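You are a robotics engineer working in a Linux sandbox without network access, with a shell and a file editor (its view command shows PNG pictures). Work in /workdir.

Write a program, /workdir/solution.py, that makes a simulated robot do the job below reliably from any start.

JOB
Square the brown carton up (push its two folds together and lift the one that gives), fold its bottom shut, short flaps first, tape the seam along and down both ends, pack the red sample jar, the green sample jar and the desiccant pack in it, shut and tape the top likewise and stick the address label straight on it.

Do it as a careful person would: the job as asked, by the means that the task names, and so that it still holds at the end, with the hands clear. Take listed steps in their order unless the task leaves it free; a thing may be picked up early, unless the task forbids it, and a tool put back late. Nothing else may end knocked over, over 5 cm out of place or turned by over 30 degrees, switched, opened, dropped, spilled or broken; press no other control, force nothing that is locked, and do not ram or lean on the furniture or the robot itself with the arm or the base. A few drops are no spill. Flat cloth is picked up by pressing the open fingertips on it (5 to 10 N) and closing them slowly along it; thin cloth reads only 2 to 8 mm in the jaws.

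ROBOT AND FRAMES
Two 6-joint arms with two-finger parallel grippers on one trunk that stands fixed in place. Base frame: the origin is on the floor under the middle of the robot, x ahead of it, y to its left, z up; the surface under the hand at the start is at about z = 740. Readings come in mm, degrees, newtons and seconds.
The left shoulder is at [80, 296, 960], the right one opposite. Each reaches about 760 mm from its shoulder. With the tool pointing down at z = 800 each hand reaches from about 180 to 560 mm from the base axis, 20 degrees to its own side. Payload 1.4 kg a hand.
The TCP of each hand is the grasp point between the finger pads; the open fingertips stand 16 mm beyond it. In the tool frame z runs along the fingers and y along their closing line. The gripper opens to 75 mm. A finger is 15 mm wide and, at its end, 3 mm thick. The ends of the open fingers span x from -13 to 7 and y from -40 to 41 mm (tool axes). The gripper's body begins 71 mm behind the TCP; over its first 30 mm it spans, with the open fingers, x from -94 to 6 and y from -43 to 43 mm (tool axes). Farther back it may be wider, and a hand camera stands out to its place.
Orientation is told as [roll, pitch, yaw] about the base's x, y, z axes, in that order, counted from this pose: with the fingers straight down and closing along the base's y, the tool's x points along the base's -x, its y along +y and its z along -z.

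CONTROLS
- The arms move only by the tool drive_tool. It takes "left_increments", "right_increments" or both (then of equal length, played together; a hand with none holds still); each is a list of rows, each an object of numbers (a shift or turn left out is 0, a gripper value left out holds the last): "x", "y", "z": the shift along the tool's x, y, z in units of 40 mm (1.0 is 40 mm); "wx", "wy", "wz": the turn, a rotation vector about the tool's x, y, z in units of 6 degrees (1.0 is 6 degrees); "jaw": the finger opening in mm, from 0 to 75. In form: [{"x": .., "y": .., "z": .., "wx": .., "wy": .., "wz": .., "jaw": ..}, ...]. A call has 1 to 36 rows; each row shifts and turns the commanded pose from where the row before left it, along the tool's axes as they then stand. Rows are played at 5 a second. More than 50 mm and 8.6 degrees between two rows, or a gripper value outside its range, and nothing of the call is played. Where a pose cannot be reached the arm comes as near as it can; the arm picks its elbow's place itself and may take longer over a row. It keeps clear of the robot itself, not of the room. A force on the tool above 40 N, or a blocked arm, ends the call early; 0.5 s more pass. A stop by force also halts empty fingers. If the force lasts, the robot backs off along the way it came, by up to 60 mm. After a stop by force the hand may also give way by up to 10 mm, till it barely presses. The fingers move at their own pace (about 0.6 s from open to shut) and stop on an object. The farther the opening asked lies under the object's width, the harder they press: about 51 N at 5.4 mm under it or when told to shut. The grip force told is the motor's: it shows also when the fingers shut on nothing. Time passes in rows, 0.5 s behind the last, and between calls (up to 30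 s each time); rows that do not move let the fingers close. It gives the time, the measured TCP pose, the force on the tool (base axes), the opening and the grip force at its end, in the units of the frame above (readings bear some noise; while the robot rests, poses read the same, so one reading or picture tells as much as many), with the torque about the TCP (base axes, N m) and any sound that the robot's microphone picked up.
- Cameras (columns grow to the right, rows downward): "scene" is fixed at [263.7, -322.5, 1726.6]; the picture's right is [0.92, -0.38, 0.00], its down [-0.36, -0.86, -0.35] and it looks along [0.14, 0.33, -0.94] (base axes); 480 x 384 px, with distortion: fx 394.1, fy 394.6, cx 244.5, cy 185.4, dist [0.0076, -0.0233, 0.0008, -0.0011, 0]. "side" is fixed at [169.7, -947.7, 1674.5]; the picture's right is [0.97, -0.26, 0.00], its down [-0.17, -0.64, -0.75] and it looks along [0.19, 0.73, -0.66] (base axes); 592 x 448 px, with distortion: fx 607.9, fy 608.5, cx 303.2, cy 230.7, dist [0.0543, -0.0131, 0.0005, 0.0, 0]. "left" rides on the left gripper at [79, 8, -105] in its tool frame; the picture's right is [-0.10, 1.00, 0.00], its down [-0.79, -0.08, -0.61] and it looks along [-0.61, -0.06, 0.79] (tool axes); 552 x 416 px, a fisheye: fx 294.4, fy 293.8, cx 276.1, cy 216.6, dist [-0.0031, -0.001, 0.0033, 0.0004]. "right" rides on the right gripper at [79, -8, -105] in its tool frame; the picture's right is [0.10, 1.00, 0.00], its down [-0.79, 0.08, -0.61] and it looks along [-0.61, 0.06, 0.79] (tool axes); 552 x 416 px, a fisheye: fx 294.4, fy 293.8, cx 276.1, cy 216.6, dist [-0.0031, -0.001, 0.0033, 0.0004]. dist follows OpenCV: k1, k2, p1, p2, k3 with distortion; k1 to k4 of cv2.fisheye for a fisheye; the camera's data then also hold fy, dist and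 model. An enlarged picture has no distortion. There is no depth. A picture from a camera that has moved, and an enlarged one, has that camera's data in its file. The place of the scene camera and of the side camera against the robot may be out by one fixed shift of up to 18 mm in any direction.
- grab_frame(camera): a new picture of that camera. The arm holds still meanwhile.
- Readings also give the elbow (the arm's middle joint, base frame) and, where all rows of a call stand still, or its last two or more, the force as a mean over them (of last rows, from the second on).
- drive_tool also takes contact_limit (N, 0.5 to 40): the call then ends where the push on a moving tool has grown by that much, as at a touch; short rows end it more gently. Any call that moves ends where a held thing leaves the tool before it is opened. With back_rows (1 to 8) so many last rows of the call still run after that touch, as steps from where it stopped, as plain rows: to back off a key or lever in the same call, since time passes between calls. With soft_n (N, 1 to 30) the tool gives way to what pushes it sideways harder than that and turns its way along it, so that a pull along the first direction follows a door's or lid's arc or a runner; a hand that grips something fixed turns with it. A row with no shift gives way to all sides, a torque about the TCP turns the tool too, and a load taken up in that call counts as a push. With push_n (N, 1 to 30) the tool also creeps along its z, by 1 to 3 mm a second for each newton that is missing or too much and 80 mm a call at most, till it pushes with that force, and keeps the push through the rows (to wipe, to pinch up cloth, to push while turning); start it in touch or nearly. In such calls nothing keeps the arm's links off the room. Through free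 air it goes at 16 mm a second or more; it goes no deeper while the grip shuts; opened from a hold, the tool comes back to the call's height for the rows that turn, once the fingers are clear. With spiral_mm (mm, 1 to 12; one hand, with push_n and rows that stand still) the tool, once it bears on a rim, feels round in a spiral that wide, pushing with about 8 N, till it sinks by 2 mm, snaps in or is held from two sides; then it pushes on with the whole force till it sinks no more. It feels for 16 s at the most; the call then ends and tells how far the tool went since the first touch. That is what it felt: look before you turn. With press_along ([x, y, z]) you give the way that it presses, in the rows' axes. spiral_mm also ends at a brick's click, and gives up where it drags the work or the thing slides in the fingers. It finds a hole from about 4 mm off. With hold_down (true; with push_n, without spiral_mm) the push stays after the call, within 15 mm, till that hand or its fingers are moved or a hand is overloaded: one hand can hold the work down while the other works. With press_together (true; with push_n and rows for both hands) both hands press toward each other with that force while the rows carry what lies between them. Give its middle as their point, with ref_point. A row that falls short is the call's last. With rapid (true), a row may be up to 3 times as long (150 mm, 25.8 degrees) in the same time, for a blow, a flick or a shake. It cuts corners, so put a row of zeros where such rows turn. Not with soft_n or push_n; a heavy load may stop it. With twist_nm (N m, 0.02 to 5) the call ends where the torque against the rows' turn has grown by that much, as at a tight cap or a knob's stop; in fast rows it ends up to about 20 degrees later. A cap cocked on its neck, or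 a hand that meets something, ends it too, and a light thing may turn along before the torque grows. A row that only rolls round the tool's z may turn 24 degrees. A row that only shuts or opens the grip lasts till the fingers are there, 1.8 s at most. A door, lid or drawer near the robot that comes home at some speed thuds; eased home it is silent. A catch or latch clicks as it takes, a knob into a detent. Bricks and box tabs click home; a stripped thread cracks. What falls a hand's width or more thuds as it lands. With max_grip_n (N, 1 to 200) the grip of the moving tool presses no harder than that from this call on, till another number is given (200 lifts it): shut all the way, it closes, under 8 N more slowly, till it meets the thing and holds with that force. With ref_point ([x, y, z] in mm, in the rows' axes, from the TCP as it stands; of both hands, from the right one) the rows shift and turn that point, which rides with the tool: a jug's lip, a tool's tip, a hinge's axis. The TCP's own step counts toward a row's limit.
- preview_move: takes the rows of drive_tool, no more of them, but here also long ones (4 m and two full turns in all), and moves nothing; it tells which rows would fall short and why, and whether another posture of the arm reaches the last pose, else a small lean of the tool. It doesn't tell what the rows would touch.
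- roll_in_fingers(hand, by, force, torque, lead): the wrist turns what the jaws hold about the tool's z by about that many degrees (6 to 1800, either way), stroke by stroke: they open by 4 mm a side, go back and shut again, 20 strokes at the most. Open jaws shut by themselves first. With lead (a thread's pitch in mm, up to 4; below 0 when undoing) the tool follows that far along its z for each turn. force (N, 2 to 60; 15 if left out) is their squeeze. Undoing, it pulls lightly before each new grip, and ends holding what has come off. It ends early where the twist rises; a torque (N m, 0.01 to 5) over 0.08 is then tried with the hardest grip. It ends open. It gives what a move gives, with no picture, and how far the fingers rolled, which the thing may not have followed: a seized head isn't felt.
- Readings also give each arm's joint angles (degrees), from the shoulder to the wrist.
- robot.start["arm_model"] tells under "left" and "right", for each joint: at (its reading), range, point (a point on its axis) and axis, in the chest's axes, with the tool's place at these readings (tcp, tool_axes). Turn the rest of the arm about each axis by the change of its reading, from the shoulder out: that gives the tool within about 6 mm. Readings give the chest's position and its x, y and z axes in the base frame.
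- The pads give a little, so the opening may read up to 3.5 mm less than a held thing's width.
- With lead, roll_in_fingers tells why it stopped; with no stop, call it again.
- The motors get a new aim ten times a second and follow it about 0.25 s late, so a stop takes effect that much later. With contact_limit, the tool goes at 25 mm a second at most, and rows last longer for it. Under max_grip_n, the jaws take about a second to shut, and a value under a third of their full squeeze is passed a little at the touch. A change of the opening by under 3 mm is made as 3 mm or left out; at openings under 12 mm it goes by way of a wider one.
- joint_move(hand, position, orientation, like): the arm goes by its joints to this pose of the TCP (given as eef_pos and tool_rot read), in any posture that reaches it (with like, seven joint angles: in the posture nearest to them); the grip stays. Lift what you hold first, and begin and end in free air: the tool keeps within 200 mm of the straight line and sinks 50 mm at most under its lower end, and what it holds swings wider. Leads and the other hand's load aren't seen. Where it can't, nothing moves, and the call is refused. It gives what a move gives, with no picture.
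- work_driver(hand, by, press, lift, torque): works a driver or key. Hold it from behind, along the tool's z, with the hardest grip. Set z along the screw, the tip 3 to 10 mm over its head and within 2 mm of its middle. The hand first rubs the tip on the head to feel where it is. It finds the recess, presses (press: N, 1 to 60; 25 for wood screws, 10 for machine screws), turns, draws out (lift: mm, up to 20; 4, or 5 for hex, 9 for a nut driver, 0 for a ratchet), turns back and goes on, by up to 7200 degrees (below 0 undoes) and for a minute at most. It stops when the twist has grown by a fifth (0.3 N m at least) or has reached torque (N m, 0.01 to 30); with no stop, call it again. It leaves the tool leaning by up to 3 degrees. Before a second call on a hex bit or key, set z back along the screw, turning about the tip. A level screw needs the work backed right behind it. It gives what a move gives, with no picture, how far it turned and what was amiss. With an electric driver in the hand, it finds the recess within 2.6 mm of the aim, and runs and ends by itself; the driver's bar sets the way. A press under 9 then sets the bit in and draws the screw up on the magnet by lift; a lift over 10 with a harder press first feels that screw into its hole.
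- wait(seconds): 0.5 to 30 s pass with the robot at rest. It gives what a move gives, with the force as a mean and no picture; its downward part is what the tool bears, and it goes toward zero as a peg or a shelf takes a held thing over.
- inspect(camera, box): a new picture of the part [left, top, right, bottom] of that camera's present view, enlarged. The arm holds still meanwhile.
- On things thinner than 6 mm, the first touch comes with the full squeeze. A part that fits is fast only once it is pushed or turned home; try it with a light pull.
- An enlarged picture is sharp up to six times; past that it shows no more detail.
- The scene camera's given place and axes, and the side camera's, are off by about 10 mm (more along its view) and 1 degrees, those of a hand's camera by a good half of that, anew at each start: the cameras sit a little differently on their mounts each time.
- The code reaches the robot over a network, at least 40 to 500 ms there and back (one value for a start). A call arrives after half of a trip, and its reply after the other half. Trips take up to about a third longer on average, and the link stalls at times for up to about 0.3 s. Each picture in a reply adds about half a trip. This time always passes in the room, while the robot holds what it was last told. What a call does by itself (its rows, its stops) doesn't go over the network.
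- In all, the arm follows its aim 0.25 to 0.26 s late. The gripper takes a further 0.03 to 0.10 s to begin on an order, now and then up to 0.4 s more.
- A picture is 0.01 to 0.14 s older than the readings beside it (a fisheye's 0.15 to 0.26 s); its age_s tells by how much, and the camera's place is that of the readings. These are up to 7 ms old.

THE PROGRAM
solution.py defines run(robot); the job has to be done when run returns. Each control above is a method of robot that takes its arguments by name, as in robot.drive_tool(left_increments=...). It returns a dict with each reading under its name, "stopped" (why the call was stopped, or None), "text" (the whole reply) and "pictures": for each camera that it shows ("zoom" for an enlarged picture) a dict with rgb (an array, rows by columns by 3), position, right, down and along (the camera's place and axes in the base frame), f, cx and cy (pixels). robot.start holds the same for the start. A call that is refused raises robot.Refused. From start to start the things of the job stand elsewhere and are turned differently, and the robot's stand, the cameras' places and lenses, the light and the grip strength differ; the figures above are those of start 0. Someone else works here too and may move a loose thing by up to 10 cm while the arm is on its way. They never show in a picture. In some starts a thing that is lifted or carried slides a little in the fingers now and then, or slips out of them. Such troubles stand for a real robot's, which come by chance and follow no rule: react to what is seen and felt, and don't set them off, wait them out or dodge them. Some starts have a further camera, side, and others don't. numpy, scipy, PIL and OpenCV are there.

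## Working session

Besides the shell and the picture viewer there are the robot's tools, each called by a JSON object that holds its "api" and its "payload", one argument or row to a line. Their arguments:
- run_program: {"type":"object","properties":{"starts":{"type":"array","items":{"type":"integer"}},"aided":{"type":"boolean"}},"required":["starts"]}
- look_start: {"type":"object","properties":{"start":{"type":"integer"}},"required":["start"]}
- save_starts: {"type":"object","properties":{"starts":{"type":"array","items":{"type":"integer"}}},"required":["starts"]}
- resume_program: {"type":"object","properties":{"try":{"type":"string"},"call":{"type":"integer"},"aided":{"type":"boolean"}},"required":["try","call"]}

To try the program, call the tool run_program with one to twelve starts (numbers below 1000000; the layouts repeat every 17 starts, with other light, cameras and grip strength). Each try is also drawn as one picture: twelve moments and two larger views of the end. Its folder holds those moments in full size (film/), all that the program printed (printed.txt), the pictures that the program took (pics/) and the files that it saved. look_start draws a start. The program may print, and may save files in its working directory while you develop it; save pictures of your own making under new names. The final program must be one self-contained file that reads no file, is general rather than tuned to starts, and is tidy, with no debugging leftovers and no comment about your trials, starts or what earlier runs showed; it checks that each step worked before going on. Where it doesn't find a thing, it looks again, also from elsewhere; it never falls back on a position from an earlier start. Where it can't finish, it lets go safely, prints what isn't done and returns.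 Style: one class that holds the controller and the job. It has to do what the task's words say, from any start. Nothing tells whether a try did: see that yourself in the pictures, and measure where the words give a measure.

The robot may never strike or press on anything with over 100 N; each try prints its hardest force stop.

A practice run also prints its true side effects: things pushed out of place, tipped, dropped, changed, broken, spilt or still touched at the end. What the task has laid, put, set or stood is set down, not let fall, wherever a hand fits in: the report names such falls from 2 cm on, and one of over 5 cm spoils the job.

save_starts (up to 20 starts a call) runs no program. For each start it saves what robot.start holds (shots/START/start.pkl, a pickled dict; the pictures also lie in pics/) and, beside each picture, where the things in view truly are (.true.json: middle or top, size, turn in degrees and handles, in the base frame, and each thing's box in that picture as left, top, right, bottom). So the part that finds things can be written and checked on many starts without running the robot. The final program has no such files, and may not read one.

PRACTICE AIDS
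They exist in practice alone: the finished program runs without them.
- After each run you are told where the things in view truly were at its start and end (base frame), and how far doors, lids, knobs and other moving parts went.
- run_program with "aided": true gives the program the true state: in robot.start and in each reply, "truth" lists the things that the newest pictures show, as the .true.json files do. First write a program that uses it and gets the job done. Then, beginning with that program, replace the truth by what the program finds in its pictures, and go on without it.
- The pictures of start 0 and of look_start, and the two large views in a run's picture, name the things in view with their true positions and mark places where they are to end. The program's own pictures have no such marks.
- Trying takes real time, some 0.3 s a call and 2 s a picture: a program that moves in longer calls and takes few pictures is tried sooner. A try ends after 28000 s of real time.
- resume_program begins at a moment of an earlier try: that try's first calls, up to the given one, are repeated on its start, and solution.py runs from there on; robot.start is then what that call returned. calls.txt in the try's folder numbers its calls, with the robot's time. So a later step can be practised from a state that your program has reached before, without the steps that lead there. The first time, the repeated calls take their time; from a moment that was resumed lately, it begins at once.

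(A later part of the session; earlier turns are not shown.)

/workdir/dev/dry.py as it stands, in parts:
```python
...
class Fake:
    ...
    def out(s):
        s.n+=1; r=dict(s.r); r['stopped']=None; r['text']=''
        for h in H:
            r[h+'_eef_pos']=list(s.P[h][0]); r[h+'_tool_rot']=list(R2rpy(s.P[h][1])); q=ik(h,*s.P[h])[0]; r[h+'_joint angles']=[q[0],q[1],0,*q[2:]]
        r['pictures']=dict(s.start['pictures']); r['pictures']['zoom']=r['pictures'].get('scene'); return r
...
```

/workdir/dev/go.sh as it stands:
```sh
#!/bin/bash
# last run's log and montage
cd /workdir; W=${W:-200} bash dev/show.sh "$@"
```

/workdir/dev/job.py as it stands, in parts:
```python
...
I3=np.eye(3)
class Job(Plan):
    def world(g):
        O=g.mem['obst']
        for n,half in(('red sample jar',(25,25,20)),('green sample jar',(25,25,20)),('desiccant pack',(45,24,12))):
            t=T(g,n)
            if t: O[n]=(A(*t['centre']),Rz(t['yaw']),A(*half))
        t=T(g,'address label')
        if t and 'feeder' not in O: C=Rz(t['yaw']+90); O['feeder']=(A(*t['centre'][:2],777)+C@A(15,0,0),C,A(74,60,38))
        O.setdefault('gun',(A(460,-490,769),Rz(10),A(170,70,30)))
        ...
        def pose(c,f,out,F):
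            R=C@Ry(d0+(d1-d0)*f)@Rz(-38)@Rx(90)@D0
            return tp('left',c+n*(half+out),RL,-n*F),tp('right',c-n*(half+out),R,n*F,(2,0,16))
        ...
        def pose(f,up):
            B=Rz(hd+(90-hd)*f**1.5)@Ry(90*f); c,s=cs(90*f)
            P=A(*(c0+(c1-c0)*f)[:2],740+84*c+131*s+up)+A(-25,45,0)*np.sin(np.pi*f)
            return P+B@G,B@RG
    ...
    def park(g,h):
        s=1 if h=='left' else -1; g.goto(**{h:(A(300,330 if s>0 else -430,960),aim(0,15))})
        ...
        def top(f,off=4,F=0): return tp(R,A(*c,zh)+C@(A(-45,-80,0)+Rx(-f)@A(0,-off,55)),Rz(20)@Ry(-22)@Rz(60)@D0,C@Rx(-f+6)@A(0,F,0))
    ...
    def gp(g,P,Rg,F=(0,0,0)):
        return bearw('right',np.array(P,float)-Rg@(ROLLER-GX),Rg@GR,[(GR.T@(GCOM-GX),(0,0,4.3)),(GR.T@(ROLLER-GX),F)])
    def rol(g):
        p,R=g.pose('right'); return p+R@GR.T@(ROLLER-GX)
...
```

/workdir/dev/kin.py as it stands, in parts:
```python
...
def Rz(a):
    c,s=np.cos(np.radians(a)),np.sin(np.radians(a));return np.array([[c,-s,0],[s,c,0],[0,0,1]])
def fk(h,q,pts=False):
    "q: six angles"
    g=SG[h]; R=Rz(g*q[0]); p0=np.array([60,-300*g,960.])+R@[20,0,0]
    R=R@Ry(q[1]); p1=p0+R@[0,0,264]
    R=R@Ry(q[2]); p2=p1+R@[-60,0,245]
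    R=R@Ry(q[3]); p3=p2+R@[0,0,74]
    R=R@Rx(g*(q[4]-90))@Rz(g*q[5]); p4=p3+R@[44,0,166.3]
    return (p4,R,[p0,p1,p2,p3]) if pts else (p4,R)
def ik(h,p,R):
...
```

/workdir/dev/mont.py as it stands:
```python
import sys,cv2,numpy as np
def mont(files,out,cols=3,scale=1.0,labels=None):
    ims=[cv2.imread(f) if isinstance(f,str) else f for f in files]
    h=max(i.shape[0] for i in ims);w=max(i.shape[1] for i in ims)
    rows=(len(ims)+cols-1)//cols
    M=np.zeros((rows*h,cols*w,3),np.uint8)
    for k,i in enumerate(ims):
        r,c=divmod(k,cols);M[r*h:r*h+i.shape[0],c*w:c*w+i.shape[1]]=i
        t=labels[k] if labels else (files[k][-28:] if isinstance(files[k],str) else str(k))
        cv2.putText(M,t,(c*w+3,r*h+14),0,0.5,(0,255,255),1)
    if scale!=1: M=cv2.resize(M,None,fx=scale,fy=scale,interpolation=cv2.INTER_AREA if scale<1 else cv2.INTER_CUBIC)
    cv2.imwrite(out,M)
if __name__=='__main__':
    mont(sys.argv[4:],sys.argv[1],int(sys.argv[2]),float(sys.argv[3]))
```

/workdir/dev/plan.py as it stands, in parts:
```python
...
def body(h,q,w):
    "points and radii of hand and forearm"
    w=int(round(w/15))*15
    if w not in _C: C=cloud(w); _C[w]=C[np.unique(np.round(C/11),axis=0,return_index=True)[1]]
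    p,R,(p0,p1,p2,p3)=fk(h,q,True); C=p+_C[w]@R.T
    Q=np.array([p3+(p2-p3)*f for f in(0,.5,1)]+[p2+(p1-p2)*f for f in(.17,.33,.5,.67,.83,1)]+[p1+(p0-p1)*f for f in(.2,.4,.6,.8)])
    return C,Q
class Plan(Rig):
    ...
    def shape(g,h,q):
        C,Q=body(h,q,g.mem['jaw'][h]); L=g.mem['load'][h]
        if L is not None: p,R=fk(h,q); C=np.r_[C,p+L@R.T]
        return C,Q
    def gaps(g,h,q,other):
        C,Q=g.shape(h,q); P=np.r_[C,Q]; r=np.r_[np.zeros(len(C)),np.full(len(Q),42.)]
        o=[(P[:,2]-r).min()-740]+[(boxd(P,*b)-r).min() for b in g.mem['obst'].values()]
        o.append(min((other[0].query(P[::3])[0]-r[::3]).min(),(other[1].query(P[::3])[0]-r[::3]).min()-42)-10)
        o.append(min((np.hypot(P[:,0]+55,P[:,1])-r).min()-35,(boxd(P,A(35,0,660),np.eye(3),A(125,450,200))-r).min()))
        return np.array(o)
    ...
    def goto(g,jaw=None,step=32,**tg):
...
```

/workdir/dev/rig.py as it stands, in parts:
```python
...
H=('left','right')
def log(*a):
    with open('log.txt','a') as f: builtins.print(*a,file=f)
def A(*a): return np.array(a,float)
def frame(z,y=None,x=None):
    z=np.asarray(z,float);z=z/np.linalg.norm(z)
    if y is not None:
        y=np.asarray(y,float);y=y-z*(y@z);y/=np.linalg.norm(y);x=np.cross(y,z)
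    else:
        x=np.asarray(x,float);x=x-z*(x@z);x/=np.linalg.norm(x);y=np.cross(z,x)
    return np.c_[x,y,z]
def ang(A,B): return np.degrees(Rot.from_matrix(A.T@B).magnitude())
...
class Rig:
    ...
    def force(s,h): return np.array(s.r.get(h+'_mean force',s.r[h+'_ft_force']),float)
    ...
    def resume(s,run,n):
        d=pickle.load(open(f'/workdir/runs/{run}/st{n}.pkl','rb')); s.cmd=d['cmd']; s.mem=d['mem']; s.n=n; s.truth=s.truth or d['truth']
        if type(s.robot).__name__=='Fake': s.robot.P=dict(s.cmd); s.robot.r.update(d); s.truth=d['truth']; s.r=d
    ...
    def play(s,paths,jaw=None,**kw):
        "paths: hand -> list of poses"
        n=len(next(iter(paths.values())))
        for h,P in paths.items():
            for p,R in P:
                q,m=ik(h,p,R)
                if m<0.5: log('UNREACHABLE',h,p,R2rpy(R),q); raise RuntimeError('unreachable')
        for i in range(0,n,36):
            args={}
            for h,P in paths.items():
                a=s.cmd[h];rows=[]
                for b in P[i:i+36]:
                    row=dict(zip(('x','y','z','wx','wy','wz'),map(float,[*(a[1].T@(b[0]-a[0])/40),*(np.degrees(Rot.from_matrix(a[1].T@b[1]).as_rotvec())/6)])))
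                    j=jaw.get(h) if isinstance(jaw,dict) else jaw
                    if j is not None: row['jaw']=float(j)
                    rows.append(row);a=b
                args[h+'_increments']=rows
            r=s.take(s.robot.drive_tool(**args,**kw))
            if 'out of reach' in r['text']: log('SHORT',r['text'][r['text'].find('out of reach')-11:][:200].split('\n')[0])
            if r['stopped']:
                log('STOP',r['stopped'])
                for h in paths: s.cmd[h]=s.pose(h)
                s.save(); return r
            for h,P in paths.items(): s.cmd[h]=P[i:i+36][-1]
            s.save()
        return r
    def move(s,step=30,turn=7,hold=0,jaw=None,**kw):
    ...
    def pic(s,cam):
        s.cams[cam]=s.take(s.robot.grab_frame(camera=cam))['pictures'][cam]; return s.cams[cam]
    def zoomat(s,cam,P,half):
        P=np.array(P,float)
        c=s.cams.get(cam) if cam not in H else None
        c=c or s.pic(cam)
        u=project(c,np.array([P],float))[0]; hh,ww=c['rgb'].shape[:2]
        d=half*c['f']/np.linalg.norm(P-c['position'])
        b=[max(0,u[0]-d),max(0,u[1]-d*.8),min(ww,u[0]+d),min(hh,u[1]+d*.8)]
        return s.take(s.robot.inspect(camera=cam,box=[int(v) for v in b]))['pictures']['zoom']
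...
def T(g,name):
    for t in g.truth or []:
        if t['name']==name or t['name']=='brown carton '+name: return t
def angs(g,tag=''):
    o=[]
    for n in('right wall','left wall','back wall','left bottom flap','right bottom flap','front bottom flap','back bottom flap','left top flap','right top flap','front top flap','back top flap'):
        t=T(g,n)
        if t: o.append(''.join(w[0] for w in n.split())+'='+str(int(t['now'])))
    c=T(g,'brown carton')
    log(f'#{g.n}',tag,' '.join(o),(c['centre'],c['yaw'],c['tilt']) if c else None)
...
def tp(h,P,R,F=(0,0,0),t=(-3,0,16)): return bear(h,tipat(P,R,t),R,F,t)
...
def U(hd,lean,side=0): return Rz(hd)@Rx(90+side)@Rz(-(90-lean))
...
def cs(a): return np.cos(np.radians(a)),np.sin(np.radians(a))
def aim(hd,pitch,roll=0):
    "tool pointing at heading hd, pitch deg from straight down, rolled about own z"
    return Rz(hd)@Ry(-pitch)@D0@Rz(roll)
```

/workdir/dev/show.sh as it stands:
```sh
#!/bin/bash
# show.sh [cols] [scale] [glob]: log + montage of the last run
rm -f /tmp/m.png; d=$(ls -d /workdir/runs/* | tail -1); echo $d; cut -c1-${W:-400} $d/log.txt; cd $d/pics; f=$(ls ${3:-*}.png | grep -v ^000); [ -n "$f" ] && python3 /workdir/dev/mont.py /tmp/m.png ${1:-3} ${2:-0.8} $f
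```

View /tmp/m.png

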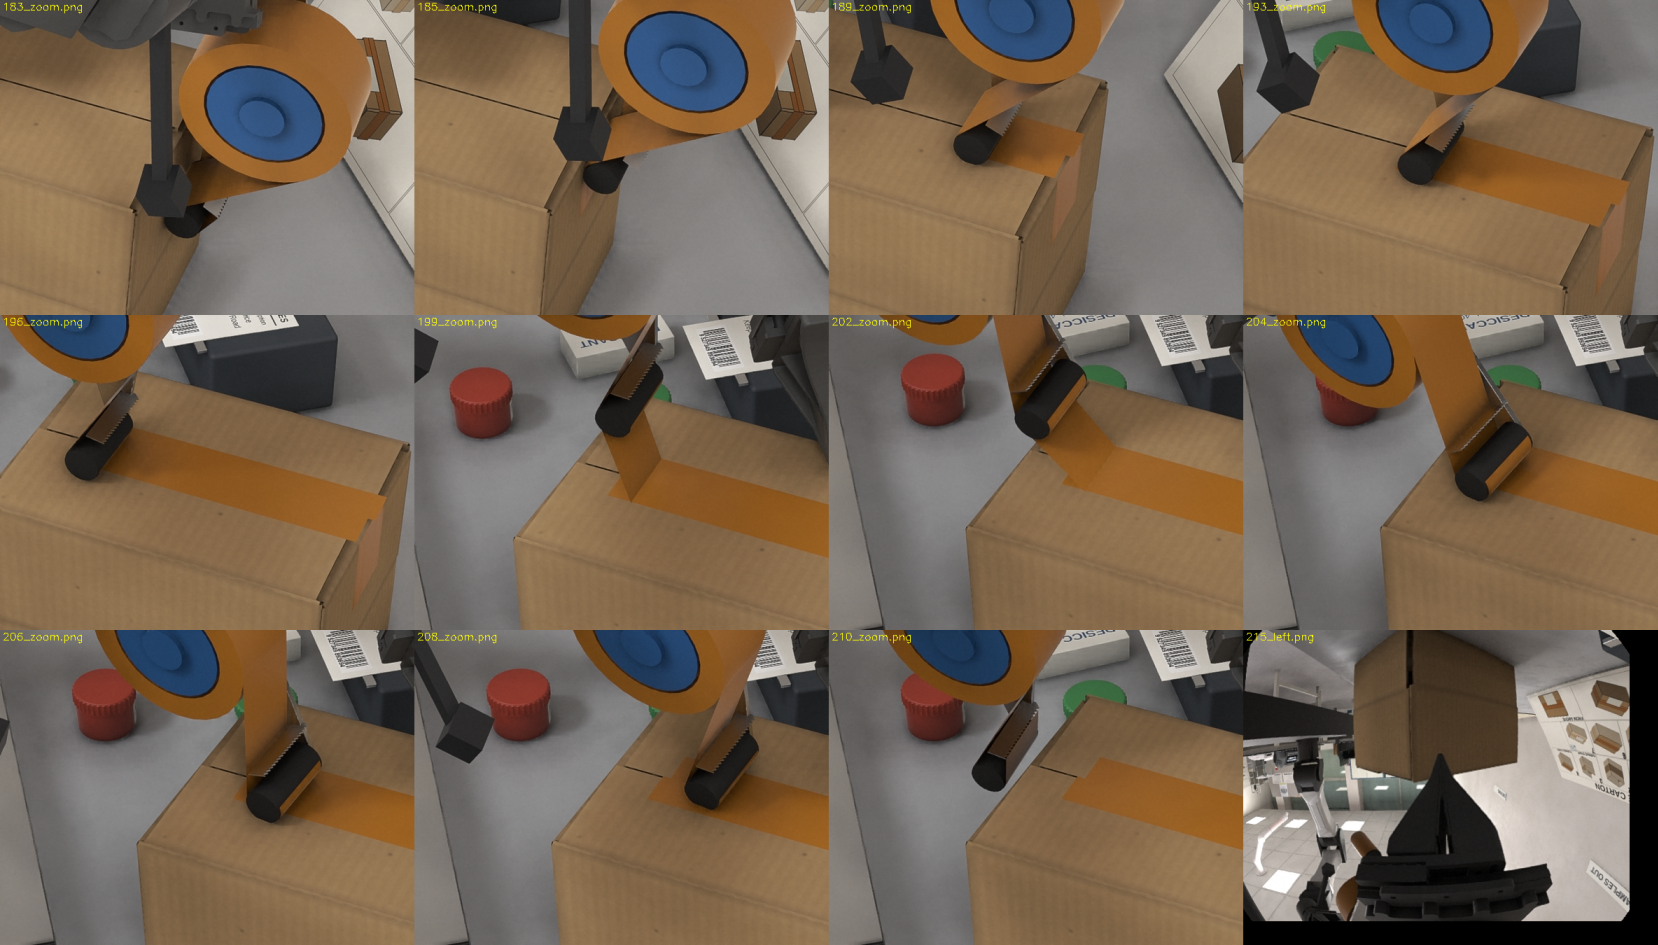

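```bash
cd /workdir
sed -i 's/                for h in paths: s.cmd\[h\]=s.pose(h)/                for h in H: s.cmd[h]=s.pose(h)/' dev/rig.py; grep -n "" runs/041_start0/calls.txt | sed -n 139,160p | tr '\n' ';'
python3 - <<'E'
import sys; sys.path.insert(0,'/workdir/dev')
from job import *
from plan import body
c,a,zt=A(418,-124),-38,925.4; C=Rz(a); W=lambda *p:A(*c,zt)+C@A(*p); b=A(-8,13,-5)
P=lambda x,z,lean,F=(0,0,0): Job.gp(None,W(x,0,z)+C@b,U(a,lean,6),C@A(*F))
for k in[(-110,16,52),(-150,16,60),(-150,2,62),(-150,-12,65),(-131,-12,65,(3,0,0)),(-131,-55,65,(3,0,0)),(-138,-14,55),(-131,-55,58,(6,0,0))]:
    p=P(*k); q=ik('right',*p)[0]; Cc,Q=body('right',q,22); pts=fk('right',q,True)[2]
    print(k,p[0],q,[np.round(x) for x in pts[1:]],np.hypot(Cc[:,0]+55,Cc[:,1]).min().round(),np.hypot(Q[:,0]+55,Q[:,1]).min().round(),Cc[:,2].min().round())
E
```

```text
139:139 259.7 s drive_tool;140:140 263.1 s drive_tool;141:141 263.3 s grab_frame;142:142 263.5 s inspect;143:143 267.6 s drive_tool;144:144 267.8 s inspect;145:145 272.9 s drive_tool;146:146 276.9 s drive_tool;147:147 277.1 s inspect;148:148 281.8 s drive_tool;149:149 284.5 s drive_tool;150:150 287.2 s drive_tool;151:151 287.3 s inspect;152:152 290.2 s drive_tool;153:153 290.4 s inspect;154:154 296.0 s drive_tool;155:155 299.7 s drive_tool;156:156 299.8 s inspect;157:157 306.8 s drive_tool;158:158 306.9 s inspect;159:159 310.2 s drive_tool;160:160 310.4 s inspect;(-110, 16, 52) [ 216.9   30.4 1104. ] [ 89.5 -15.6 132.5 -18.1 145.3 -44. ] [array([  60., -351., 1214.]), array([  62., -105., 1157.]), array([  62.,  -32., 1146.])] 85.0 122.0 1036.0
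(-150, 16, 60) [ 170.8   67.7 1078.7] [ 98.9  -1.8 128.9 -27.8 156.5 -51.2] [array([  58., -288., 1224.]), array([  22.,  -60., 1124.]), array([  11.,   13., 1112.])] 43.0 67.0 1018.0
(-150, 2, 62) [ 167.5   71.3 1058.4] [ 99.5   2.  131.3 -34.9 157.5 -54.1] [array([  55., -271., 1224.]), array([  19.,  -55., 1099.]), array([   7.,   18., 1088.])] 42.0 64.0 1000.0
(-150, -12, 65) [ 162.8   76.5 1034.7] [100.3   7.7 133.3 -44.4 158.8 -58.7] [array([  50., -245., 1222.]), array([  14.,  -48., 1069.]), array([   1.,   24., 1060.])] 41.0 61.0 978.0
(-131, -12, 65, (3, 0, 0)) [ 185.9   52.3 1031.5] [ 97.2   5.2 137.1 -44.3 159.3 -61.7] [array([  54., -256., 1223.]), array([  30.,  -61., 1066.]), array([  20.,   12., 1055.])] 53.0 76.0 982.0
(-131, -55, 65, (3, 0, 0)) [185.9  52.4 987.2] [ 97.2  13.4 141.  -56.1 159.3 -61.7] [array([  50., -219., 1217.]), array([  30.,  -61., 1022.]), array([  20.,   12., 1011.])] 53.0 76.0 938.0
(-138, -14, 55) [ 189.    53.  1063.4] [ 95.4  -5.7 134.5 -28.6 151.9 -45.6] [array([  61., -306., 1223.]), array([  39.,  -79., 1116.]), array([  32.,   -6., 1103.])] 55.0 88.0 999.0
(-131, -55, 58, (6, 0, 0)) [ 205.6   24.9 1005.2] [ 94.    3.4 142.2 -40.8 159.  -54.8] [array([  57., -264., 1224.]), array([  44.,  -77., 1055.]), array([  39.,   -6., 1036.])] 65.0 94.0 959.0
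```

```bash
cd /workdir; cat > solution.py <<'E'
import sys; sys.path.insert(0,'/workdir/dev')
from job import *
def run(robot):
    g=Job(robot); g.resume('041_start0',153); g.world(); g.mem.update(fc=A(418,-124),fa=-38)
    c,a,zt=A(418,-124),-38,925.4; C=Rz(a); W=lambda *p:A(*c,zt)+C@A(*p); b=A(-8,13,-5)
    def P(x,z,lean,F=(0,0,0)): return g.gp(W(x,0,z)+C@b,U(a,lean,6),C@A(*F))
    def see(x=None,z=0):
        log(C.T@(g.rol()-W(0,0,0)),C.T@g.force('right'),np.linalg.norm(g.cmd['right'][0]-g.pose('right')[0]).round(),ang(g.cmd['right'][1],g.pose('right')[1]).round(),g.r['right_grip_width'])
        if x is not None:
            g.zoomat('side',W(x,0,z),130); t=T(g,'blue tape gun')
            if t and 'handles' in t: log('   gun',C.T@(A(*t['centre'])-W(0,0,0)),C.T@(A(*t['handles'][0])-W(0,0,0)),t['tilt'])
    RL=C@aim(-55,50)
    g.move(left=[tp('left',W(40,55,30),RL),tp('left',W(40,55,0),RL),tp('left',W(40,55,0),RL,(0,0,-13))],step=12)
    g.move(right=[P(-106,12,25,(0,0,-8)),P(-106,14,30)],step=6); see(-90,0)
    g.move(right=[P(-110,18,40),P(-138,16,50),P(-138,-14,55),P(-131,-14,55,(2,0,0))],step=6); see(-120,-20)
    g.move(right=[P(-131,-14,55,(6,0,0)),P(-131,-55,58,(6,0,0))],step=6); see(-120,-20)
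    g.move(right=P(-131,-55,40,(5,0,0)),step=6,turn=4); see(-120,-20)
    g.move(right=P(-131,-55,25,(5,0,0)),step=6,turn=4); see(-120,-20)
    g.move(right=[P(-131,-55,25),P(-160,-55,25)],step=8); see(-120,-20); angs(g)
    g.move(right=[P(-160,40,25),P(-160,100,25)],step=15); see(-120,0)
    g.move(left=[tp('left',W(40,55,0),RL),tp('left',W(20,90,60),RL)],step=15); g.mem['obst']['box']=(W(0,0,-90),C,A(120,85,92))
    g.goto(right=P(-50,150,25),left=tp('left',W(-170,120,0),C@aim(-20,60))); g.pic('left'); g.pic('scene')
E
python3 dev/dry.py; grep -iE "coll|UNRE|ROUTE" /tmp/dry/log.txt
```

```text
calls 20 margins {'left': np.float64(8.797531439112447), 'right': np.float64(18.97099483884017)}
```

{"api": "resume_program", "payload": {
  "try": "041_start0",
  "call": 153,
  "aided": true
}}

```text
start 0: the program ran to its end; ended at 330 s after 21 calls; force stops 0; side effects: parcel gun is still touched; picture: runs/042_start0/film.png
truly, at the start (base frame, mm): brown carton middle [412.0, -70.0, 742.0], turned -90.0 degrees; red sample jar middle [300.0, 237.0, 760.0], turned 121.0 degrees; brown carton inside top [367.0, -70.0, 823.0], turned -90.0 degrees; green sample jar middle [424.0, 189.0, 760.0], turned -6.0 degrees; desiccant pack middle [430.0, 304.0, 752.0], turned -174.0 degrees; address label middle [527.0, 190.0, 815.0], turned -90.0 degrees; brown carton left bottom flap middle [325.0, -35.0, 748.0], turned to 0.0 degrees (shut 90.0, open 0.0); brown carton front bottom flap middle [321.0, -70.0, 742.0], turned to 0.0 degrees (shut 90.0, open 0.0); brown carton left wall middle [412.0, -35.0, 748.0], turned to 2.0 degrees (shut 90.0, open 0.0); brown carton back bottom flap middle [321.0, -230.0, 751.0], turned to 0.0 degrees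 (shut 90.0, open 0.0); brown carton right bottom flap middle [324.0, -265.0, 745.0], turned to -0.0 degrees (shut 90.0, open 0.0); brown carton back wall middle [412.0, -230.0, 751.0], turned to 178.0 degrees (shut 90.0, open 0.0); brown carton left top flap middle [499.0, -35.0, 748.0], turned to 0.0 degrees (shut 90.0, open 0.0); brown carton front top flap middle [503.0, -70.0, 742.0], turned to 0.0 degrees (shut 90.0, open 0.0); brown carton right wall middle [412.0, -265.0, 745.0], turned to 2.0 degrees (shut 90.0, open 0.0); brown carton back top flap middle [503.0, -230.0, 751.0], turned to 0.0 degrees (shut 90.0, open 0.0)
truly, at the end (base frame, mm): brown carton middle [470.0, -61.0, 871.0], turned 142.0 degrees; red sample jar middle [300.0, 237.0, 760.0], turned 121.0 degrees; brown carton inside top [420.0, -125.0, 916.0], turned 142.0 degrees; green sample jar middle [424.0, 189.0, 760.0], turned -6.0 degrees; desiccant pack middle [430.0, 304.0, 752.0], turned -174.0 degrees; address label middle [527.0, 190.0, 815.0], turned -90.0 degrees; blue tape gun middle [358.0, -81.0, 1217.0], turned -36.0 degrees; brown carton right wall middle [326.0, -52.0, 871.0], turned to 88.1 degrees (shut 90.0, open 0.0); brown carton right bottom flap middle [357.0, -78.0, 918.0], turned to 90.0 degrees (shut 90.0, open 0.0); brown carton right top flap middle [326.0, -52.0, 784.0], turned to 0.0 degrees (shut 90.0, open 0.0); brown carton front bottom flap middle [445.0, -93.0, 922.0], turned to 90.3 degrees (shut 90.0, open 0.0); brown carton front top flap middle [470.0, -62.0, 780.0], turned to 1.3 degrees (shut 90.0, open 0.0); brown carton back bottom flap middle [391.0, -155.0, 922.0], turned to 90.2 degrees (shut 90.0, open 0.0); label feeder middle [553.0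, 190.0, 777.0], turned -90.0 degrees; brown carton back wall middle [366.0, -187.0, 871.0], turned to 91.9 degrees (shut 90.0, open 0.0); brown carton left bottom flap middle [479.0, -170.0, 918.0], turned to 90.0 degrees (shut 90.0, open 0.0)
truly, parts that move: brown carton left bottom flap turns from 90 (shut) to 0 (open) degrees: 0 at the start, 0 to 90 on the way, 90 at the end; brown carton front bottom flap turns from 90 (shut) to 0 (open) degrees: 0 at the start, 0 to 90.3 on the way, 90.3 at the end; brown carton left wall turns from 90 (shut) to 0 (open) degrees: 2 at the start, 2 to 88.1 on the way, 88.1 at the end; brown carton back bottom flap turns from 90 (shut) to 0 (open) degrees: 0 at the start, 0 to 90.3 on the way, 90.2 at the end; brown carton right bottom flap turns from 90 (shut) to 0 (open) degrees: -0 at the start, -0 to 90 on the way, 90 at the end; brown carton back wall turns from 90 (shut) to 0 (open) degrees: 178 at the start, 91.9 to 178 on the way, 91.9 at the end; brown carton left top flap turns from 90 (shut) to 0 (open) degrees: 0 at the start, 0 to 0 on the way, 0 at the end; brown carton front top flap turns from 90 (shut) to 0 (open) degrees: 0 at the start, 0 to 1.3 on the way, 1.3 at the end
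```

```bash
cd /workdir; rm -f runs/042*/pics/1[0-8]*_*.png runs/042*/pics/19[0-6]_*.png; bash dev/go.sh 4 0.7 '*[mt]'
```

```text
/workdir/runs/042_start0
[-116.3   15.2   12. ] [ 0.3 -0.8 -1.6] 30.0 6.0 21.8
   gun [-140.9   -4.8  159.6] [-208.7   -5.7  226.6] 91
[-137.8   11.2  -16. ] [-6.1  0.5 -3.5] 20.0 4.0 21.8
   gun [-233.    -0.6  106.6] [-324.1    0.6  133.6] 92
[-77.8 -33.6  -8.4] [-0.  -0.1  3.9] 2.0 5.0 21.9
   gun [-205.7  -16.1   83.6] [-299.4   -1.7   81.6] 87
[-56.3 -27.1  -7.3] [-1.4 -1.1  2.5] 10.0 7.0 21.9
   gun [-151.2  -24.2  118.6] [-240.6  -10.3  145.6] 90
[-52.3  10.4   3.3] [-0.4 -1.2  4.4] 20.0 6.0 21.9
   gun [-102.9  -14.4  147.6] [-180.7   -9.2  201.6] 96
[-172.6   24.7  -50.3] [ 0.5  0.  -1.9] 22.0 4.0 21.9
   gun [-178.2   -0.9   99.6] [-241.2   -3.2  170.6] 93
#167  rw=88 lw=88 bw=91 lbf=90 rbf=90 fbf=90 bbf=90 ltf=0 btf=0 ([470.0, -61.0, 871.0], 142.0, 90)
[-170.3   17.6   96.8] [ 2.  -2.  -8.2] 28.0 5.0 21.8
   gun [-181.4   -3.4  247.6] [-244.2   -4.2  318.6] 92
#171 OFF after transit t=326.0 r p=[ 322.9  -59.2 1265.9] e=[ -2.9   2.5 -38.3] er=[-3.9  5.6  0. ] F=[ 0.1 -1.6 -6.7] w=21.7 
```

View /tmp/m.png

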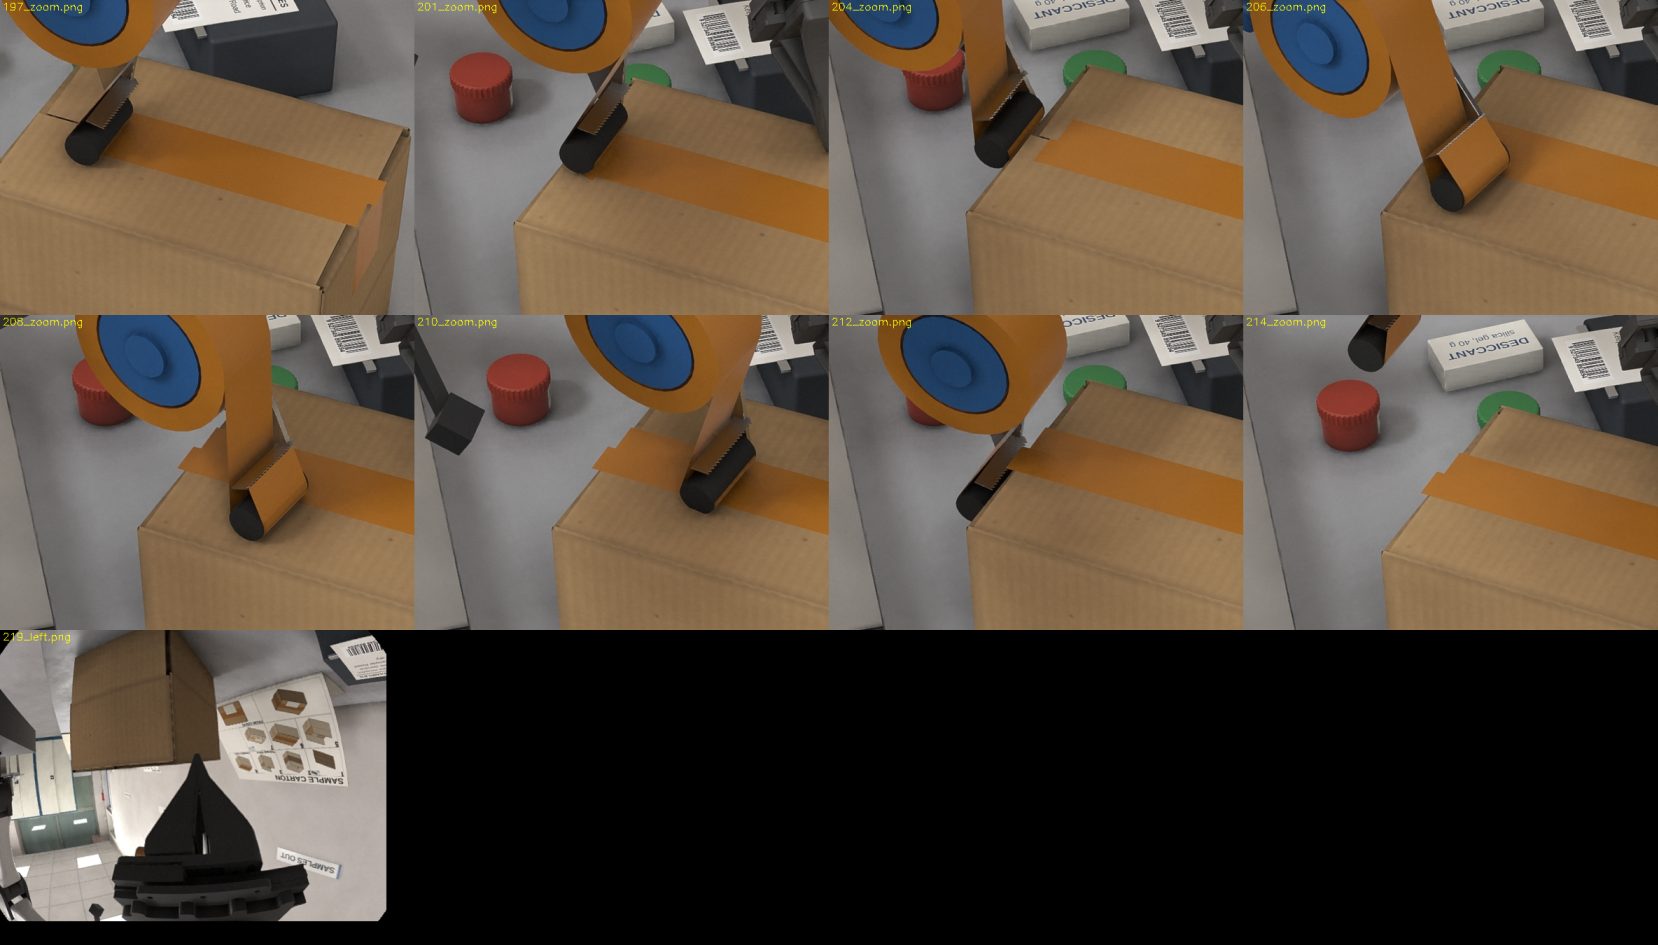

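```bash
cd /workdir
cat > solution.py <<'E'
import sys; sys.path.insert(0,'/workdir/dev')
from job import *
def run(robot):
    g=Job(robot); g.mem['obst']={'low':(A(500,0,740),I3,A(400,700,85)),'plac':(A(850,-100,900),I3,A(130,500,200))}
    truth0=g.truth; t=T(g,'brown carton'); c=A(*t['centre'])+Rz(t['yaw'])@A(80,0,0); out=[]; rng=np.random.default_rng(5)
    def shot(h): 
        p=g.pic(h); out.append(dict(h=h,pic=p,q={k:q6(g.r,k) for k in H},cmd=dict(g.cmd),pose={k:g.pose(k) for k in H},truth=g.truth,w=g.r.get(h+'_grip_width'),F={k:g.force(k) for k in H}))
    g.park('right'); g.park('left'); shot('scene'); out.append(dict(h='zoom',pic=g.zoomat('scene',c,300),truth=g.truth))
    for h in H:
        n=0
        while n<16:
            d=rng.uniform(300,450); az=rng.uniform(0,360); el=rng.uniform(30,88)
            cam=c+d*A(cs(az)[0]*cs(el)[0],cs(az)[1]*cs(el)[0],cs(el)[1]); z=(c-cam)/d
            K=frame(z,x=rng.normal(size=3))@Ry(rng.uniform(-18,-5))@Rx(rng.uniform(-10,10)); R=K@Ry(37.7); p=cam-R@A(79,0,-105)
            q,m=ik(h,p,R)
            if m<8: continue
            o=H[h=='left']; other=[cKDTree(x) for x in g.shape(o,ik(o,*g.cmd[o])[0])]
            if g.gaps(h,q,other).min()<35: continue
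            try: g.goto(**{h:(p,R)},step=45,jaw=75*(n>0))
            except RuntimeError as e: log(e); continue
            shot(h); n+=1
        g.park(h)
    shot('scene'); pickle.dump((truth0,out),open('cal.pkl','wb'))
E
time python3 dev/dry.py; grep -iE "coll|UNRE|ROUTE" /tmp/dry/log.txt
```

```text
calls 73 margins {'left': np.float64(8.960281980331388), 'right': np.float64(8.286276718119623)}
real	0m1.421s
user	0m1.377s
sys	0m0.119s
```

{"api": "run_program", "payload": {
  "starts": [0,3,5,8],
  "aided": true
}}

```text
start 0: the program ran to its end; ended at 134 s after 73 calls; force stops 0; side effects: none; picture: runs/043_start0/film.png
truly, at the start (base frame, mm): brown carton middle [412.0, -70.0, 742.0], turned -90.0 degrees; red sample jar middle [300.0, 237.0, 760.0], turned 121.0 degrees; brown carton inside top [367.0, -70.0, 823.0], turned -90.0 degrees; green sample jar middle [424.0, 189.0, 760.0], turned -6.0 degrees; desiccant pack middle [430.0, 304.0, 752.0], turned -174.0 degrees; address label middle [527.0, 190.0, 815.0], turned -90.0 degrees; brown carton left bottom flap middle [325.0, -35.0, 748.0], turned to 0.0 degrees (shut 90.0, open 0.0); brown carton front bottom flap middle [321.0, -70.0, 742.0], turned to 0.0 degrees (shut 90.0, open 0.0); brown carton left wall middle [412.0, -35.0, 748.0], turned to 2.0 degrees (shut 90.0, open 0.0); brown carton back bottom flap middle [321.0, -230.0, 751.0], turned to 0.0 degrees (shut 90.0, open 0.0); brown carton right bottom flap middle [324.0, -265.0, 745.0], turned to -0.0 degrees (shut 90.0, open 0.0); brown carton back wall middle [412.0, -230.0, 751.0], turned to 178.0 degrees (shut 90.0, open 0.0); brown carton left top flap middle [499.0, -35.0, 748.0], turned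 to 0.0 degrees (shut 90.0, open 0.0); brown carton front top flap middle [503.0, -70.0, 742.0], turned to 0.0 degrees (shut 90.0, open 0.0); brown carton right wall middle [412.0, -265.0, 745.0], turned to 2.0 degrees (shut 90.0, open 0.0); brown carton back top flap middle [503.0, -230.0, 751.0], turned to 0.0 degrees (shut 90.0, open 0.0)
truly, at the end (base frame, mm): brown carton middle [412.0, -70.0, 742.0], turned -90.0 degrees; red sample jar middle [300.0, 237.0, 760.0], turned 121.0 degrees; brown carton inside top [367.0, -70.0, 823.0], turned -90.0 degrees; green sample jar middle [424.0, 189.0, 760.0], turned -6.0 degrees; desiccant pack middle [430.0, 304.0, 752.0], turned -174.0 degrees; address label middle [527.0, 190.0, 815.0], turned -90.0 degrees; blue tape gun middle [436.0, -486.0, 769.0], turned 10.0 degrees; brown carton right bottom flap middle [324.0, -265.0, 745.0], turned to -0.0 degrees (shut 90.0, open 0.0); brown carton back bottom flap middle [321.0, -230.0, 751.0], turned to 0.0 degrees (shut 90.0, open 0.0); brown carton right wall middle [412.0, -265.0, 745.0], turned to 2.0 degrees (shut 90.0, open 0.0); brown carton back wall middle [412.0, -230.0, 751.0], turned to 178.0 degrees (shut 90.0, open 0.0); brown carton right top flap middle [499.0, -265.0, 745.0], turned to -0.0 degrees (shut 90.0, open 0.0); label feeder middle [553.0, 190.0, 777.0], turned -90.0 degrees; brown carton back top flap middle [503.0, -230.0, 751.0], turned to 0.0 degrees (shut 90.0, open 0.0); brown carton front bottom flap middle [321.0, -70.0, 742.0], turned to 0.0 degrees (shut 90.0, open 0.0); brown carton left bottom flap middle [325.0, -35.0, 748.0], turned to 0.0 degrees (shut 90.0, open 0.0)
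truly, parts that move: brown carton left bottom flap turns from 90 (shut) to 0 (open) degrees: 0 at the start, 0 to 0 on the way, 0 at the end; brown carton front bottom flap turns from 90 (shut) to 0 (open) degrees: 0 at the start, 0 to 0 on the way, 0 at the end; brown carton left wall turns from 90 (shut) to 0 (open) degrees: 2 at the start, 2 to 2 on the way, 2 at the end; brown carton back bottom flap turns from 90 (shut) to 0 (open) degrees: 0 at the start, 0 to 0 on the way, 0 at the end; brown carton right bottom flap turns from 90 (shut) to 0 (open) degrees: -0 at the start, -0 to -0 on the way, -0 at the end; brown carton back wall turns from 90 (shut) to 0 (open) degrees: 178 at the start, 178 to 178 on the way, 178 at the end; brown carton left top flap turns from 90 (shut) to 0 (open) degrees: 0 at the start, 0 to 0 on the way, 0 at the end; brown carton front top flap turns from 90 (shut) to 0 (open) degrees: 0 at the start, 0 to 0 on the way, 0 at the end

start 3: the program ran to its end; ended at 148 s after 72 calls; force stops 0; side effects: none; picture: runs/043_start3/film.png
truly, at the start (base frame, mm): brown carton middle [468.0, -147.0, 742.0], turned -131.0 degrees; red sample jar middle [260.0, 90.0, 760.0], turned 144.0 degrees; brown carton inside top [435.0, -118.0, 823.0], turned -131.0 degrees; green sample jar middle [371.0, 293.0, 760.0], turned -78.0 degrees; desiccant pack middle [374.0, 79.0, 752.0], turned 29.0 degrees; address label middle [514.0, 126.0, 815.0], turned -112.0 degrees; brown carton back bottom flap middle [295.0, -209.0, 751.0], turned to 0.0 degrees (shut 90.0, open 0.0); brown carton back wall middle [364.0, -268.0, 751.0], turned to 178.0 degrees (shut 90.0, open 0.0); brown carton right bottom flap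 middle [275.0, -238.0, 745.0], turned to -0.0 degrees (shut 90.0, open 0.0); brown carton front bottom flap middle [399.0, -88.0, 742.0], turned to 0.0 degrees (shut 90.0, open 0.0); brown carton left bottom flap middle [425.0, -63.0, 748.0], turned to 0.0 degrees (shut 90.0, open 0.0); brown carton left wall middle [491.0, -120.0, 748.0], turned to 2.0 degrees (shut 90.0, open 0.0); brown carton back top flap middle [434.0, -328.0, 751.0], turned to 0.0 degrees (shut 90.0, open 0.0); brown carton front top flap middle [538.0, -206.0, 742.0], turned to 0.0 degrees (shut 90.0, open 0.0); brown carton left top flap middle [558.0, -177.0, 748.0], turned to 0.0 degrees (shut 90.0, open 0.0); blue tape gun middle [423.0, -504.0, 769.0], turned 0.0 degrees
truly, at the end (base frame, mm): brown carton middle [468.0, -147.0, 742.0], turned -131.0 degrees; red sample jar middle [260.0, 90.0, 760.0], turned 144.0 degrees; brown carton inside top [435.0, -118.0, 823.0], turned -131.0 degrees; green sample jar middle [371.0, 293.0, 760.0], turned -78.0 degrees; desiccant pack middle [374.0, 79.0, 752.0], turned 29.0 degrees; address label middle [514.0, 126.0, 815.0], turned -112.0 degrees; brown carton right top flap middle [408.0, -352.0, 745.0], turned to -0.0 degrees (shut 90.0, open 0.0); blue tape gun middle [423.0, -504.0, 769.0], turned 0.0 degrees; brown carton right wall middle [341.0, -295.0, 745.0], turned to 2.0 degrees (shut 90.0, open 0.0); brown carton back top flap middle [434.0, -328.0, 751.0], turned to 0.0 degrees (shut 90.0, open 0.0); brown carton back wall middle [364.0, -268.0, 751.0], turned to 178.0 degrees (shut 90.0, open 0.0); brown carton right bottom flap middle [275.0, -238.0, 745.0], turned to -0.0 degrees (shut 90.0, open 0.0); brown carton back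 bottom flap middle [295.0, -209.0, 751.0], turned to 0.0 degrees (shut 90.0, open 0.0); label feeder middle [538.0, 116.0, 777.0], turned -112.0 degrees; brown carton front top flap middle [538.0, -206.0, 742.0], turned to 0.0 degrees (shut 90.0, open 0.0); brown carton front bottom flap middle [399.0, -88.0, 742.0], turned to 0.0 degrees (shut 90.0, open 0.0)
truly, parts that move: brown carton back bottom flap turns from 90 (shut) to 0 (open) degrees: 0 at the start, 0 to 0 on the way, 0 at the end; brown carton back wall turns from 90 (shut) to 0 (open) degrees: 178 at the start, 178 to 178 on the way, 178 at the end; brown carton right bottom flap turns from 90 (shut) to 0 (open) degrees: -0 at the start, -0 to -0 on the way, -0 at the end; brown carton front bottom flap turns from 90 (shut) to 0 (open) degrees: 0 at the start, 0 to 0 on the way, 0 at the end; brown carton left bottom flap turns from 90 (shut) to 0 (open) degrees: 0 at the start, 0 to 0 on the way, 0 at the end; brown carton left wall turns from 90 (shut) to 0 (open) degrees: 2 at the start, 2 to 2 on the way, 2 at the end; brown carton back top flap turns from 90 (shut) to 0 (open) degrees: 0 at the start, 0 to 0 on the way, 0 at the end; brown carton front top flap turns from 90 (shut) to 0 (open) degrees: 0 at the start, 0 to 0 on the way, 0 at the end

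start 5: the program crashed; ended at 0 s after 0 calls; force stops 0; side effects: none; picture: runs/043_start5/film.png
truly, at the start (base frame, mm): red sample jar middle [456.0, 249.0, 760.0], turned 157.0 degrees; brown carton inside top [417.0, -120.0, 823.0], turned -90.0 degrees; green sample jar middle [355.0, 51.0, 760.0], turned -69.0 degrees; desiccant pack middle [314.0, 248.0, 752.0], turned 79.0 degrees; address label middle [577.0, 140.0, 815.0], turned -90.0 degrees; brown carton left bottom flap middle [375.0, -85.0, 748.0], turned to 0.0 degrees (shut 90.0, open 0.0); brown carton front bottom flap middle [371.0, -120.0, 742.0], turned to 0.0 degrees (shut 90.0, open 0.0); brown carton left wall middle [462.0, -85.0, 748.0], turned to 2.0 degrees (shut 90.0, open 0.0); brown carton back bottom flap middle [371.0, -280.0, 751.0], turned to 0.0 degrees (shut 90.0, open 0.0); brown carton left top flap middle [549.0, -85.0, 748.0], turned to 0.0 degrees (shut 90.0, open 0.0); brown carton back wall middle [462.0, -280.0, 751.0], turned to 178.0 degrees (shut 90.0, open 0.0); brown carton right bottom flap middle [374.0, -315.0, 745.0], turned to -0.0 degrees (shut 90.0, open 0.0); brown carton front top flap middle [553.0, -120.0, 742.0], turned to 0.0 degrees (shut 90.0, open 0.0); brown carton right wall middle [462.0, -315.0, 745.0], turned to 2.0 degrees (shut 90.0, open 0.0); brown carton back top flap middle [553.0, -280.0, 751.0], turned to 0.0 degrees (shut 90.0, open 0.0); brown carton right top flap middle [549.0, -315.0, 745.0], turned to -0.0 degrees (shut 90.0, open 0.0)
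truly, at the end (base frame, mm): red sample jar middle [456.0, 249.0, 760.0], turned 157.0 degrees; brown carton inside top [417.0, -120.0, 823.0], turned -90.0 degrees; green sample jar middle [355.0, 51.0, 760.0], turned -69.0 degrees; desiccant pack middle [314.0, 248.0, 752.0], turned 79.0 degrees; address label middle [577.0, 140.0, 815.0], turned -90.0 degrees; brown carton left bottom flap middle [375.0, -85.0, 748.0], turned to 0.0 degrees (shut 90.0, open 0.0); brown carton front bottom flap middle [371.0, -120.0, 742.0], turned to 0.0 degrees (shut 90.0, open 0.0); brown carton left wall middle [462.0, -85.0, 748.0], turned to 2.0 degrees (shut 90.0, open 0.0); brown carton back bottom flap middle [371.0, -280.0, 751.0], turned to 0.0 degrees (shut 90.0, open 0.0); brown carton left top flap middle [549.0, -85.0, 748.0], turned to 0.0 degrees (shut 90.0, open 0.0); brown carton back wall middle [462.0, -280.0, 751.0], turned to 178.0 degrees (shut 90.0, open 0.0); brown carton right bottom flap middle [374.0, -315.0, 745.0], turned to -0.0 degrees (shut 90.0, open 0.0); brown carton front top flap middle [553.0, -120.0, 742.0], turned to 0.0 degrees (shut 90.0, open 0.0); brown carton right wall middle [462.0, -315.0, 745.0], turned to 2.0 degrees (shut 90.0, open 0.0); brown carton back top flap middle [553.0, -280.0, 751.0], turned to 0.0 degrees (shut 90.0, open 0.0); brown carton right top flap middle [549.0, -315.0, 745.0], turned to -0.0 degrees (shut 90.0, open 0.0)
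truly, parts that move: brown carton left bottom flap turns from 90 (shut) to 0 (open) degrees: 0 at the start, 0 to 0 on the way, 0 at the end; brown carton front bottom flap turns from 90 (shut) to 0 (open) degrees: 0 at the start, 0 to 0 on the way, 0 at the end; brown carton left wall turns from 90 (shut) to 0 (open) degrees: 2 at the start, 2 to 2 on the way, 2 at the end; brown carton back bottom flap turns from 90 (shut) to 0 (open) degrees: 0 at the start, 0 to 0 on the way, 0 at the end; brown carton left top flap turns from 90 (shut) to 0 (open) degrees: 0 at the start, 0 to 0 on the way, 0 at the end; brown carton back wall turns from 90 (shut) to 0 (open) degrees: 178 at the start, 178 to 178 on the way, 178 at the end; brown carton right bottom flap turns from 90 (shut) to 0 (open) degrees: -0 at the start, -0 to -0 on the way, -0 at the end; brown carton front top flap turns from 90 (shut) to 0 (open) degrees: 0 at the start, 0 to 0 on the way, 0 at the end
Traceback (most recent call last):
  File "solution.py", line 5, in run
    truth0=g.truth; t=T(g,'brown carton'); c=A(*t['centre'])+Rz(t['yaw'])@A(80,0,0); out=[]; rng=np.random.default_rng(5)
                                                ~^^^^^^^^^^
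TypeError: 'NoneType' object is not subscriptable

start 8: the program ran to its end; ended at 132 s after 73 calls; force stops 0; side effects: none; picture: runs/043_start8/film.png
truly, at the start (base frame, mm): brown carton middle [375.0, -99.0, 742.0], turned -73.0 degrees; red sample jar middle [476.0, 290.0, 760.0], turned -89.0 degrees; brown carton inside top [332.0, -112.0, 823.0], turned -73.0 degrees; green sample jar middle [345.0, 167.0, 760.0], turned 54.0 degrees; desiccant pack middle [444.0, 124.0, 752.0], turned 101.0 degrees; address label middle [598.0, 135.0, 815.0], turned -62.0 degrees; brown carton left bottom flap middle [281.0, -92.0, 748.0], turned to 0.0 degrees (shut 90.0, open 0.0); brown carton front bottom flap middle [288.0, -126.0, 742.0], turned to 0.0 degrees (shut 90.0, open 0.0); brown carton left wall middle [365.0, -66.0, 748.0], turned to 2.0 degrees (shut 90.0, open 0.0); brown carton back bottom flap middle [335.0, -279.0, 751.0], turned to 0.0 degrees (shut 90.0, open 0.0); brown carton left top flap middle [448.0, -40.0, 748.0], turned to 0.0 degrees (shut 90.0, open 0.0); brown carton front top flap middle [462.0, -72.0, 742.0], turned to 0.0 degrees (shut 90.0, open 0.0); brown carton back wall middle [422.0, -252.0, 751.0], turned to 178.0 degrees (shut 90.0, open 0.0); brown carton right bottom flap middle [349.0, -311.0, 745.0], turned to -0.0 degrees (shut 90.0, open 0.0); brown carton back top flap middle [510.0, -225.0, 751.0], turned to 0.0 degrees (shut 90.0, open 0.0)
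truly, at the end (base frame, mm): brown carton middle [375.0, -99.0, 742.0], turned -73.0 degrees; red sample jar middle [476.0, 290.0, 760.0], turned -89.0 degrees; brown carton inside top [332.0, -112.0, 823.0], turned -73.0 degrees; green sample jar middle [345.0, 167.0, 760.0], turned 54.0 degrees; desiccant pack middle [444.0, 124.0, 752.0], turned 101.0 degrees; address label middle [598.0, 135.0, 815.0], turned -62.0 degrees; brown carton right bottom flap middle [349.0, -311.0, 745.0], turned to -0.0 degrees (shut 90.0, open 0.0); brown carton back bottom flap middle [335.0, -279.0, 751.0], turned to 0.0 degrees (shut 90.0, open 0.0); brown carton back wall middle [422.0, -252.0, 751.0], turned to 178.0 degrees (shut 90.0, open 0.0); blue tape gun middle [500.0, -527.0, 769.0], turned 0.0 degrees; brown carton back top flap middle [510.0, -225.0, 751.0], turned to 0.0 degrees (shut 90.0, open 0.0); brown carton front bottom flap middle [288.0, -126.0, 742.0], turned to 0.0 degrees (shut 90.0, open 0.0); brown carton left bottom flap middle [281.0, -92.0, 748.0], turned to 0.0 degrees (shut 90.0, open 0.0); label feeder middle [621.0, 148.0, 777.0], turned -62.0 degrees; brown carton left wall middle [365.0, -66.0, 748.0], turned to 2.0 degrees (shut 90.0, open 0.0)
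truly, parts that move: brown carton left bottom flap turns from 90 (shut) to 0 (open) degrees: 0 at the start, 0 to 0 on the way, 0 at the end; brown carton front bottom flap turns from 90 (shut) to 0 (open) degrees: 0 at the start, 0 to 0 on the way, 0 at the end; brown carton left wall turns from 90 (shut) to 0 (open) degrees: 2 at the start, 2 to 2 on the way, 2 at the end; brown carton back bottom flap turns from 90 (shut) to 0 (open) degrees: 0 at the start, 0 to 0 on the way, 0 at the end; brown carton left top flap turns from 90 (shut) to 0 (open) degrees: 0 at the start, 0 to 0 on the way, 0 at the end; brown carton front top flap turns from 90 (shut) to 0 (open) degrees: 0 at the start, 0 to 0 on the way, 0 at the end; brown carton back wall turns from 90 (shut) to 0 (open) degrees: 178 at the start, 178 to 178 on the way, 178 at the end; brown carton right bottom flap turns from 90 (shut) to 0 (open) degrees: -0 at the start, -0 to -0 on the way, -0 at the end
```

```bash
cd /workdir; ls runs | tail -4; ls -la runs/04[3-6]*/cal.pkl; tail -n 3 runs/04[3-6]*/log.txt; ls runs/043*/pics/*.png | wc -l; python3 dev/mont.py /tmp/m.png 7 0.42 $(ls runs/043*/pics/*.png | grep -v /000)
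```

```text
043_start0
043_start3
043_start5
043_start8
-rw-r--r-- 1 agent agent 23860657 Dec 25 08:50 runs/043_start0/cal.pkl
-rw-r--r-- 1 agent agent 23857517 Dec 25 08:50 runs/043_start3/cal.pkl
-rw-r--r-- 1 agent agent 23859090 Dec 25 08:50 runs/043_start8/cal.pkl
121tail: cannot open 'runs/04[3-6]*/log.txt' for reading: No such file or directory
```

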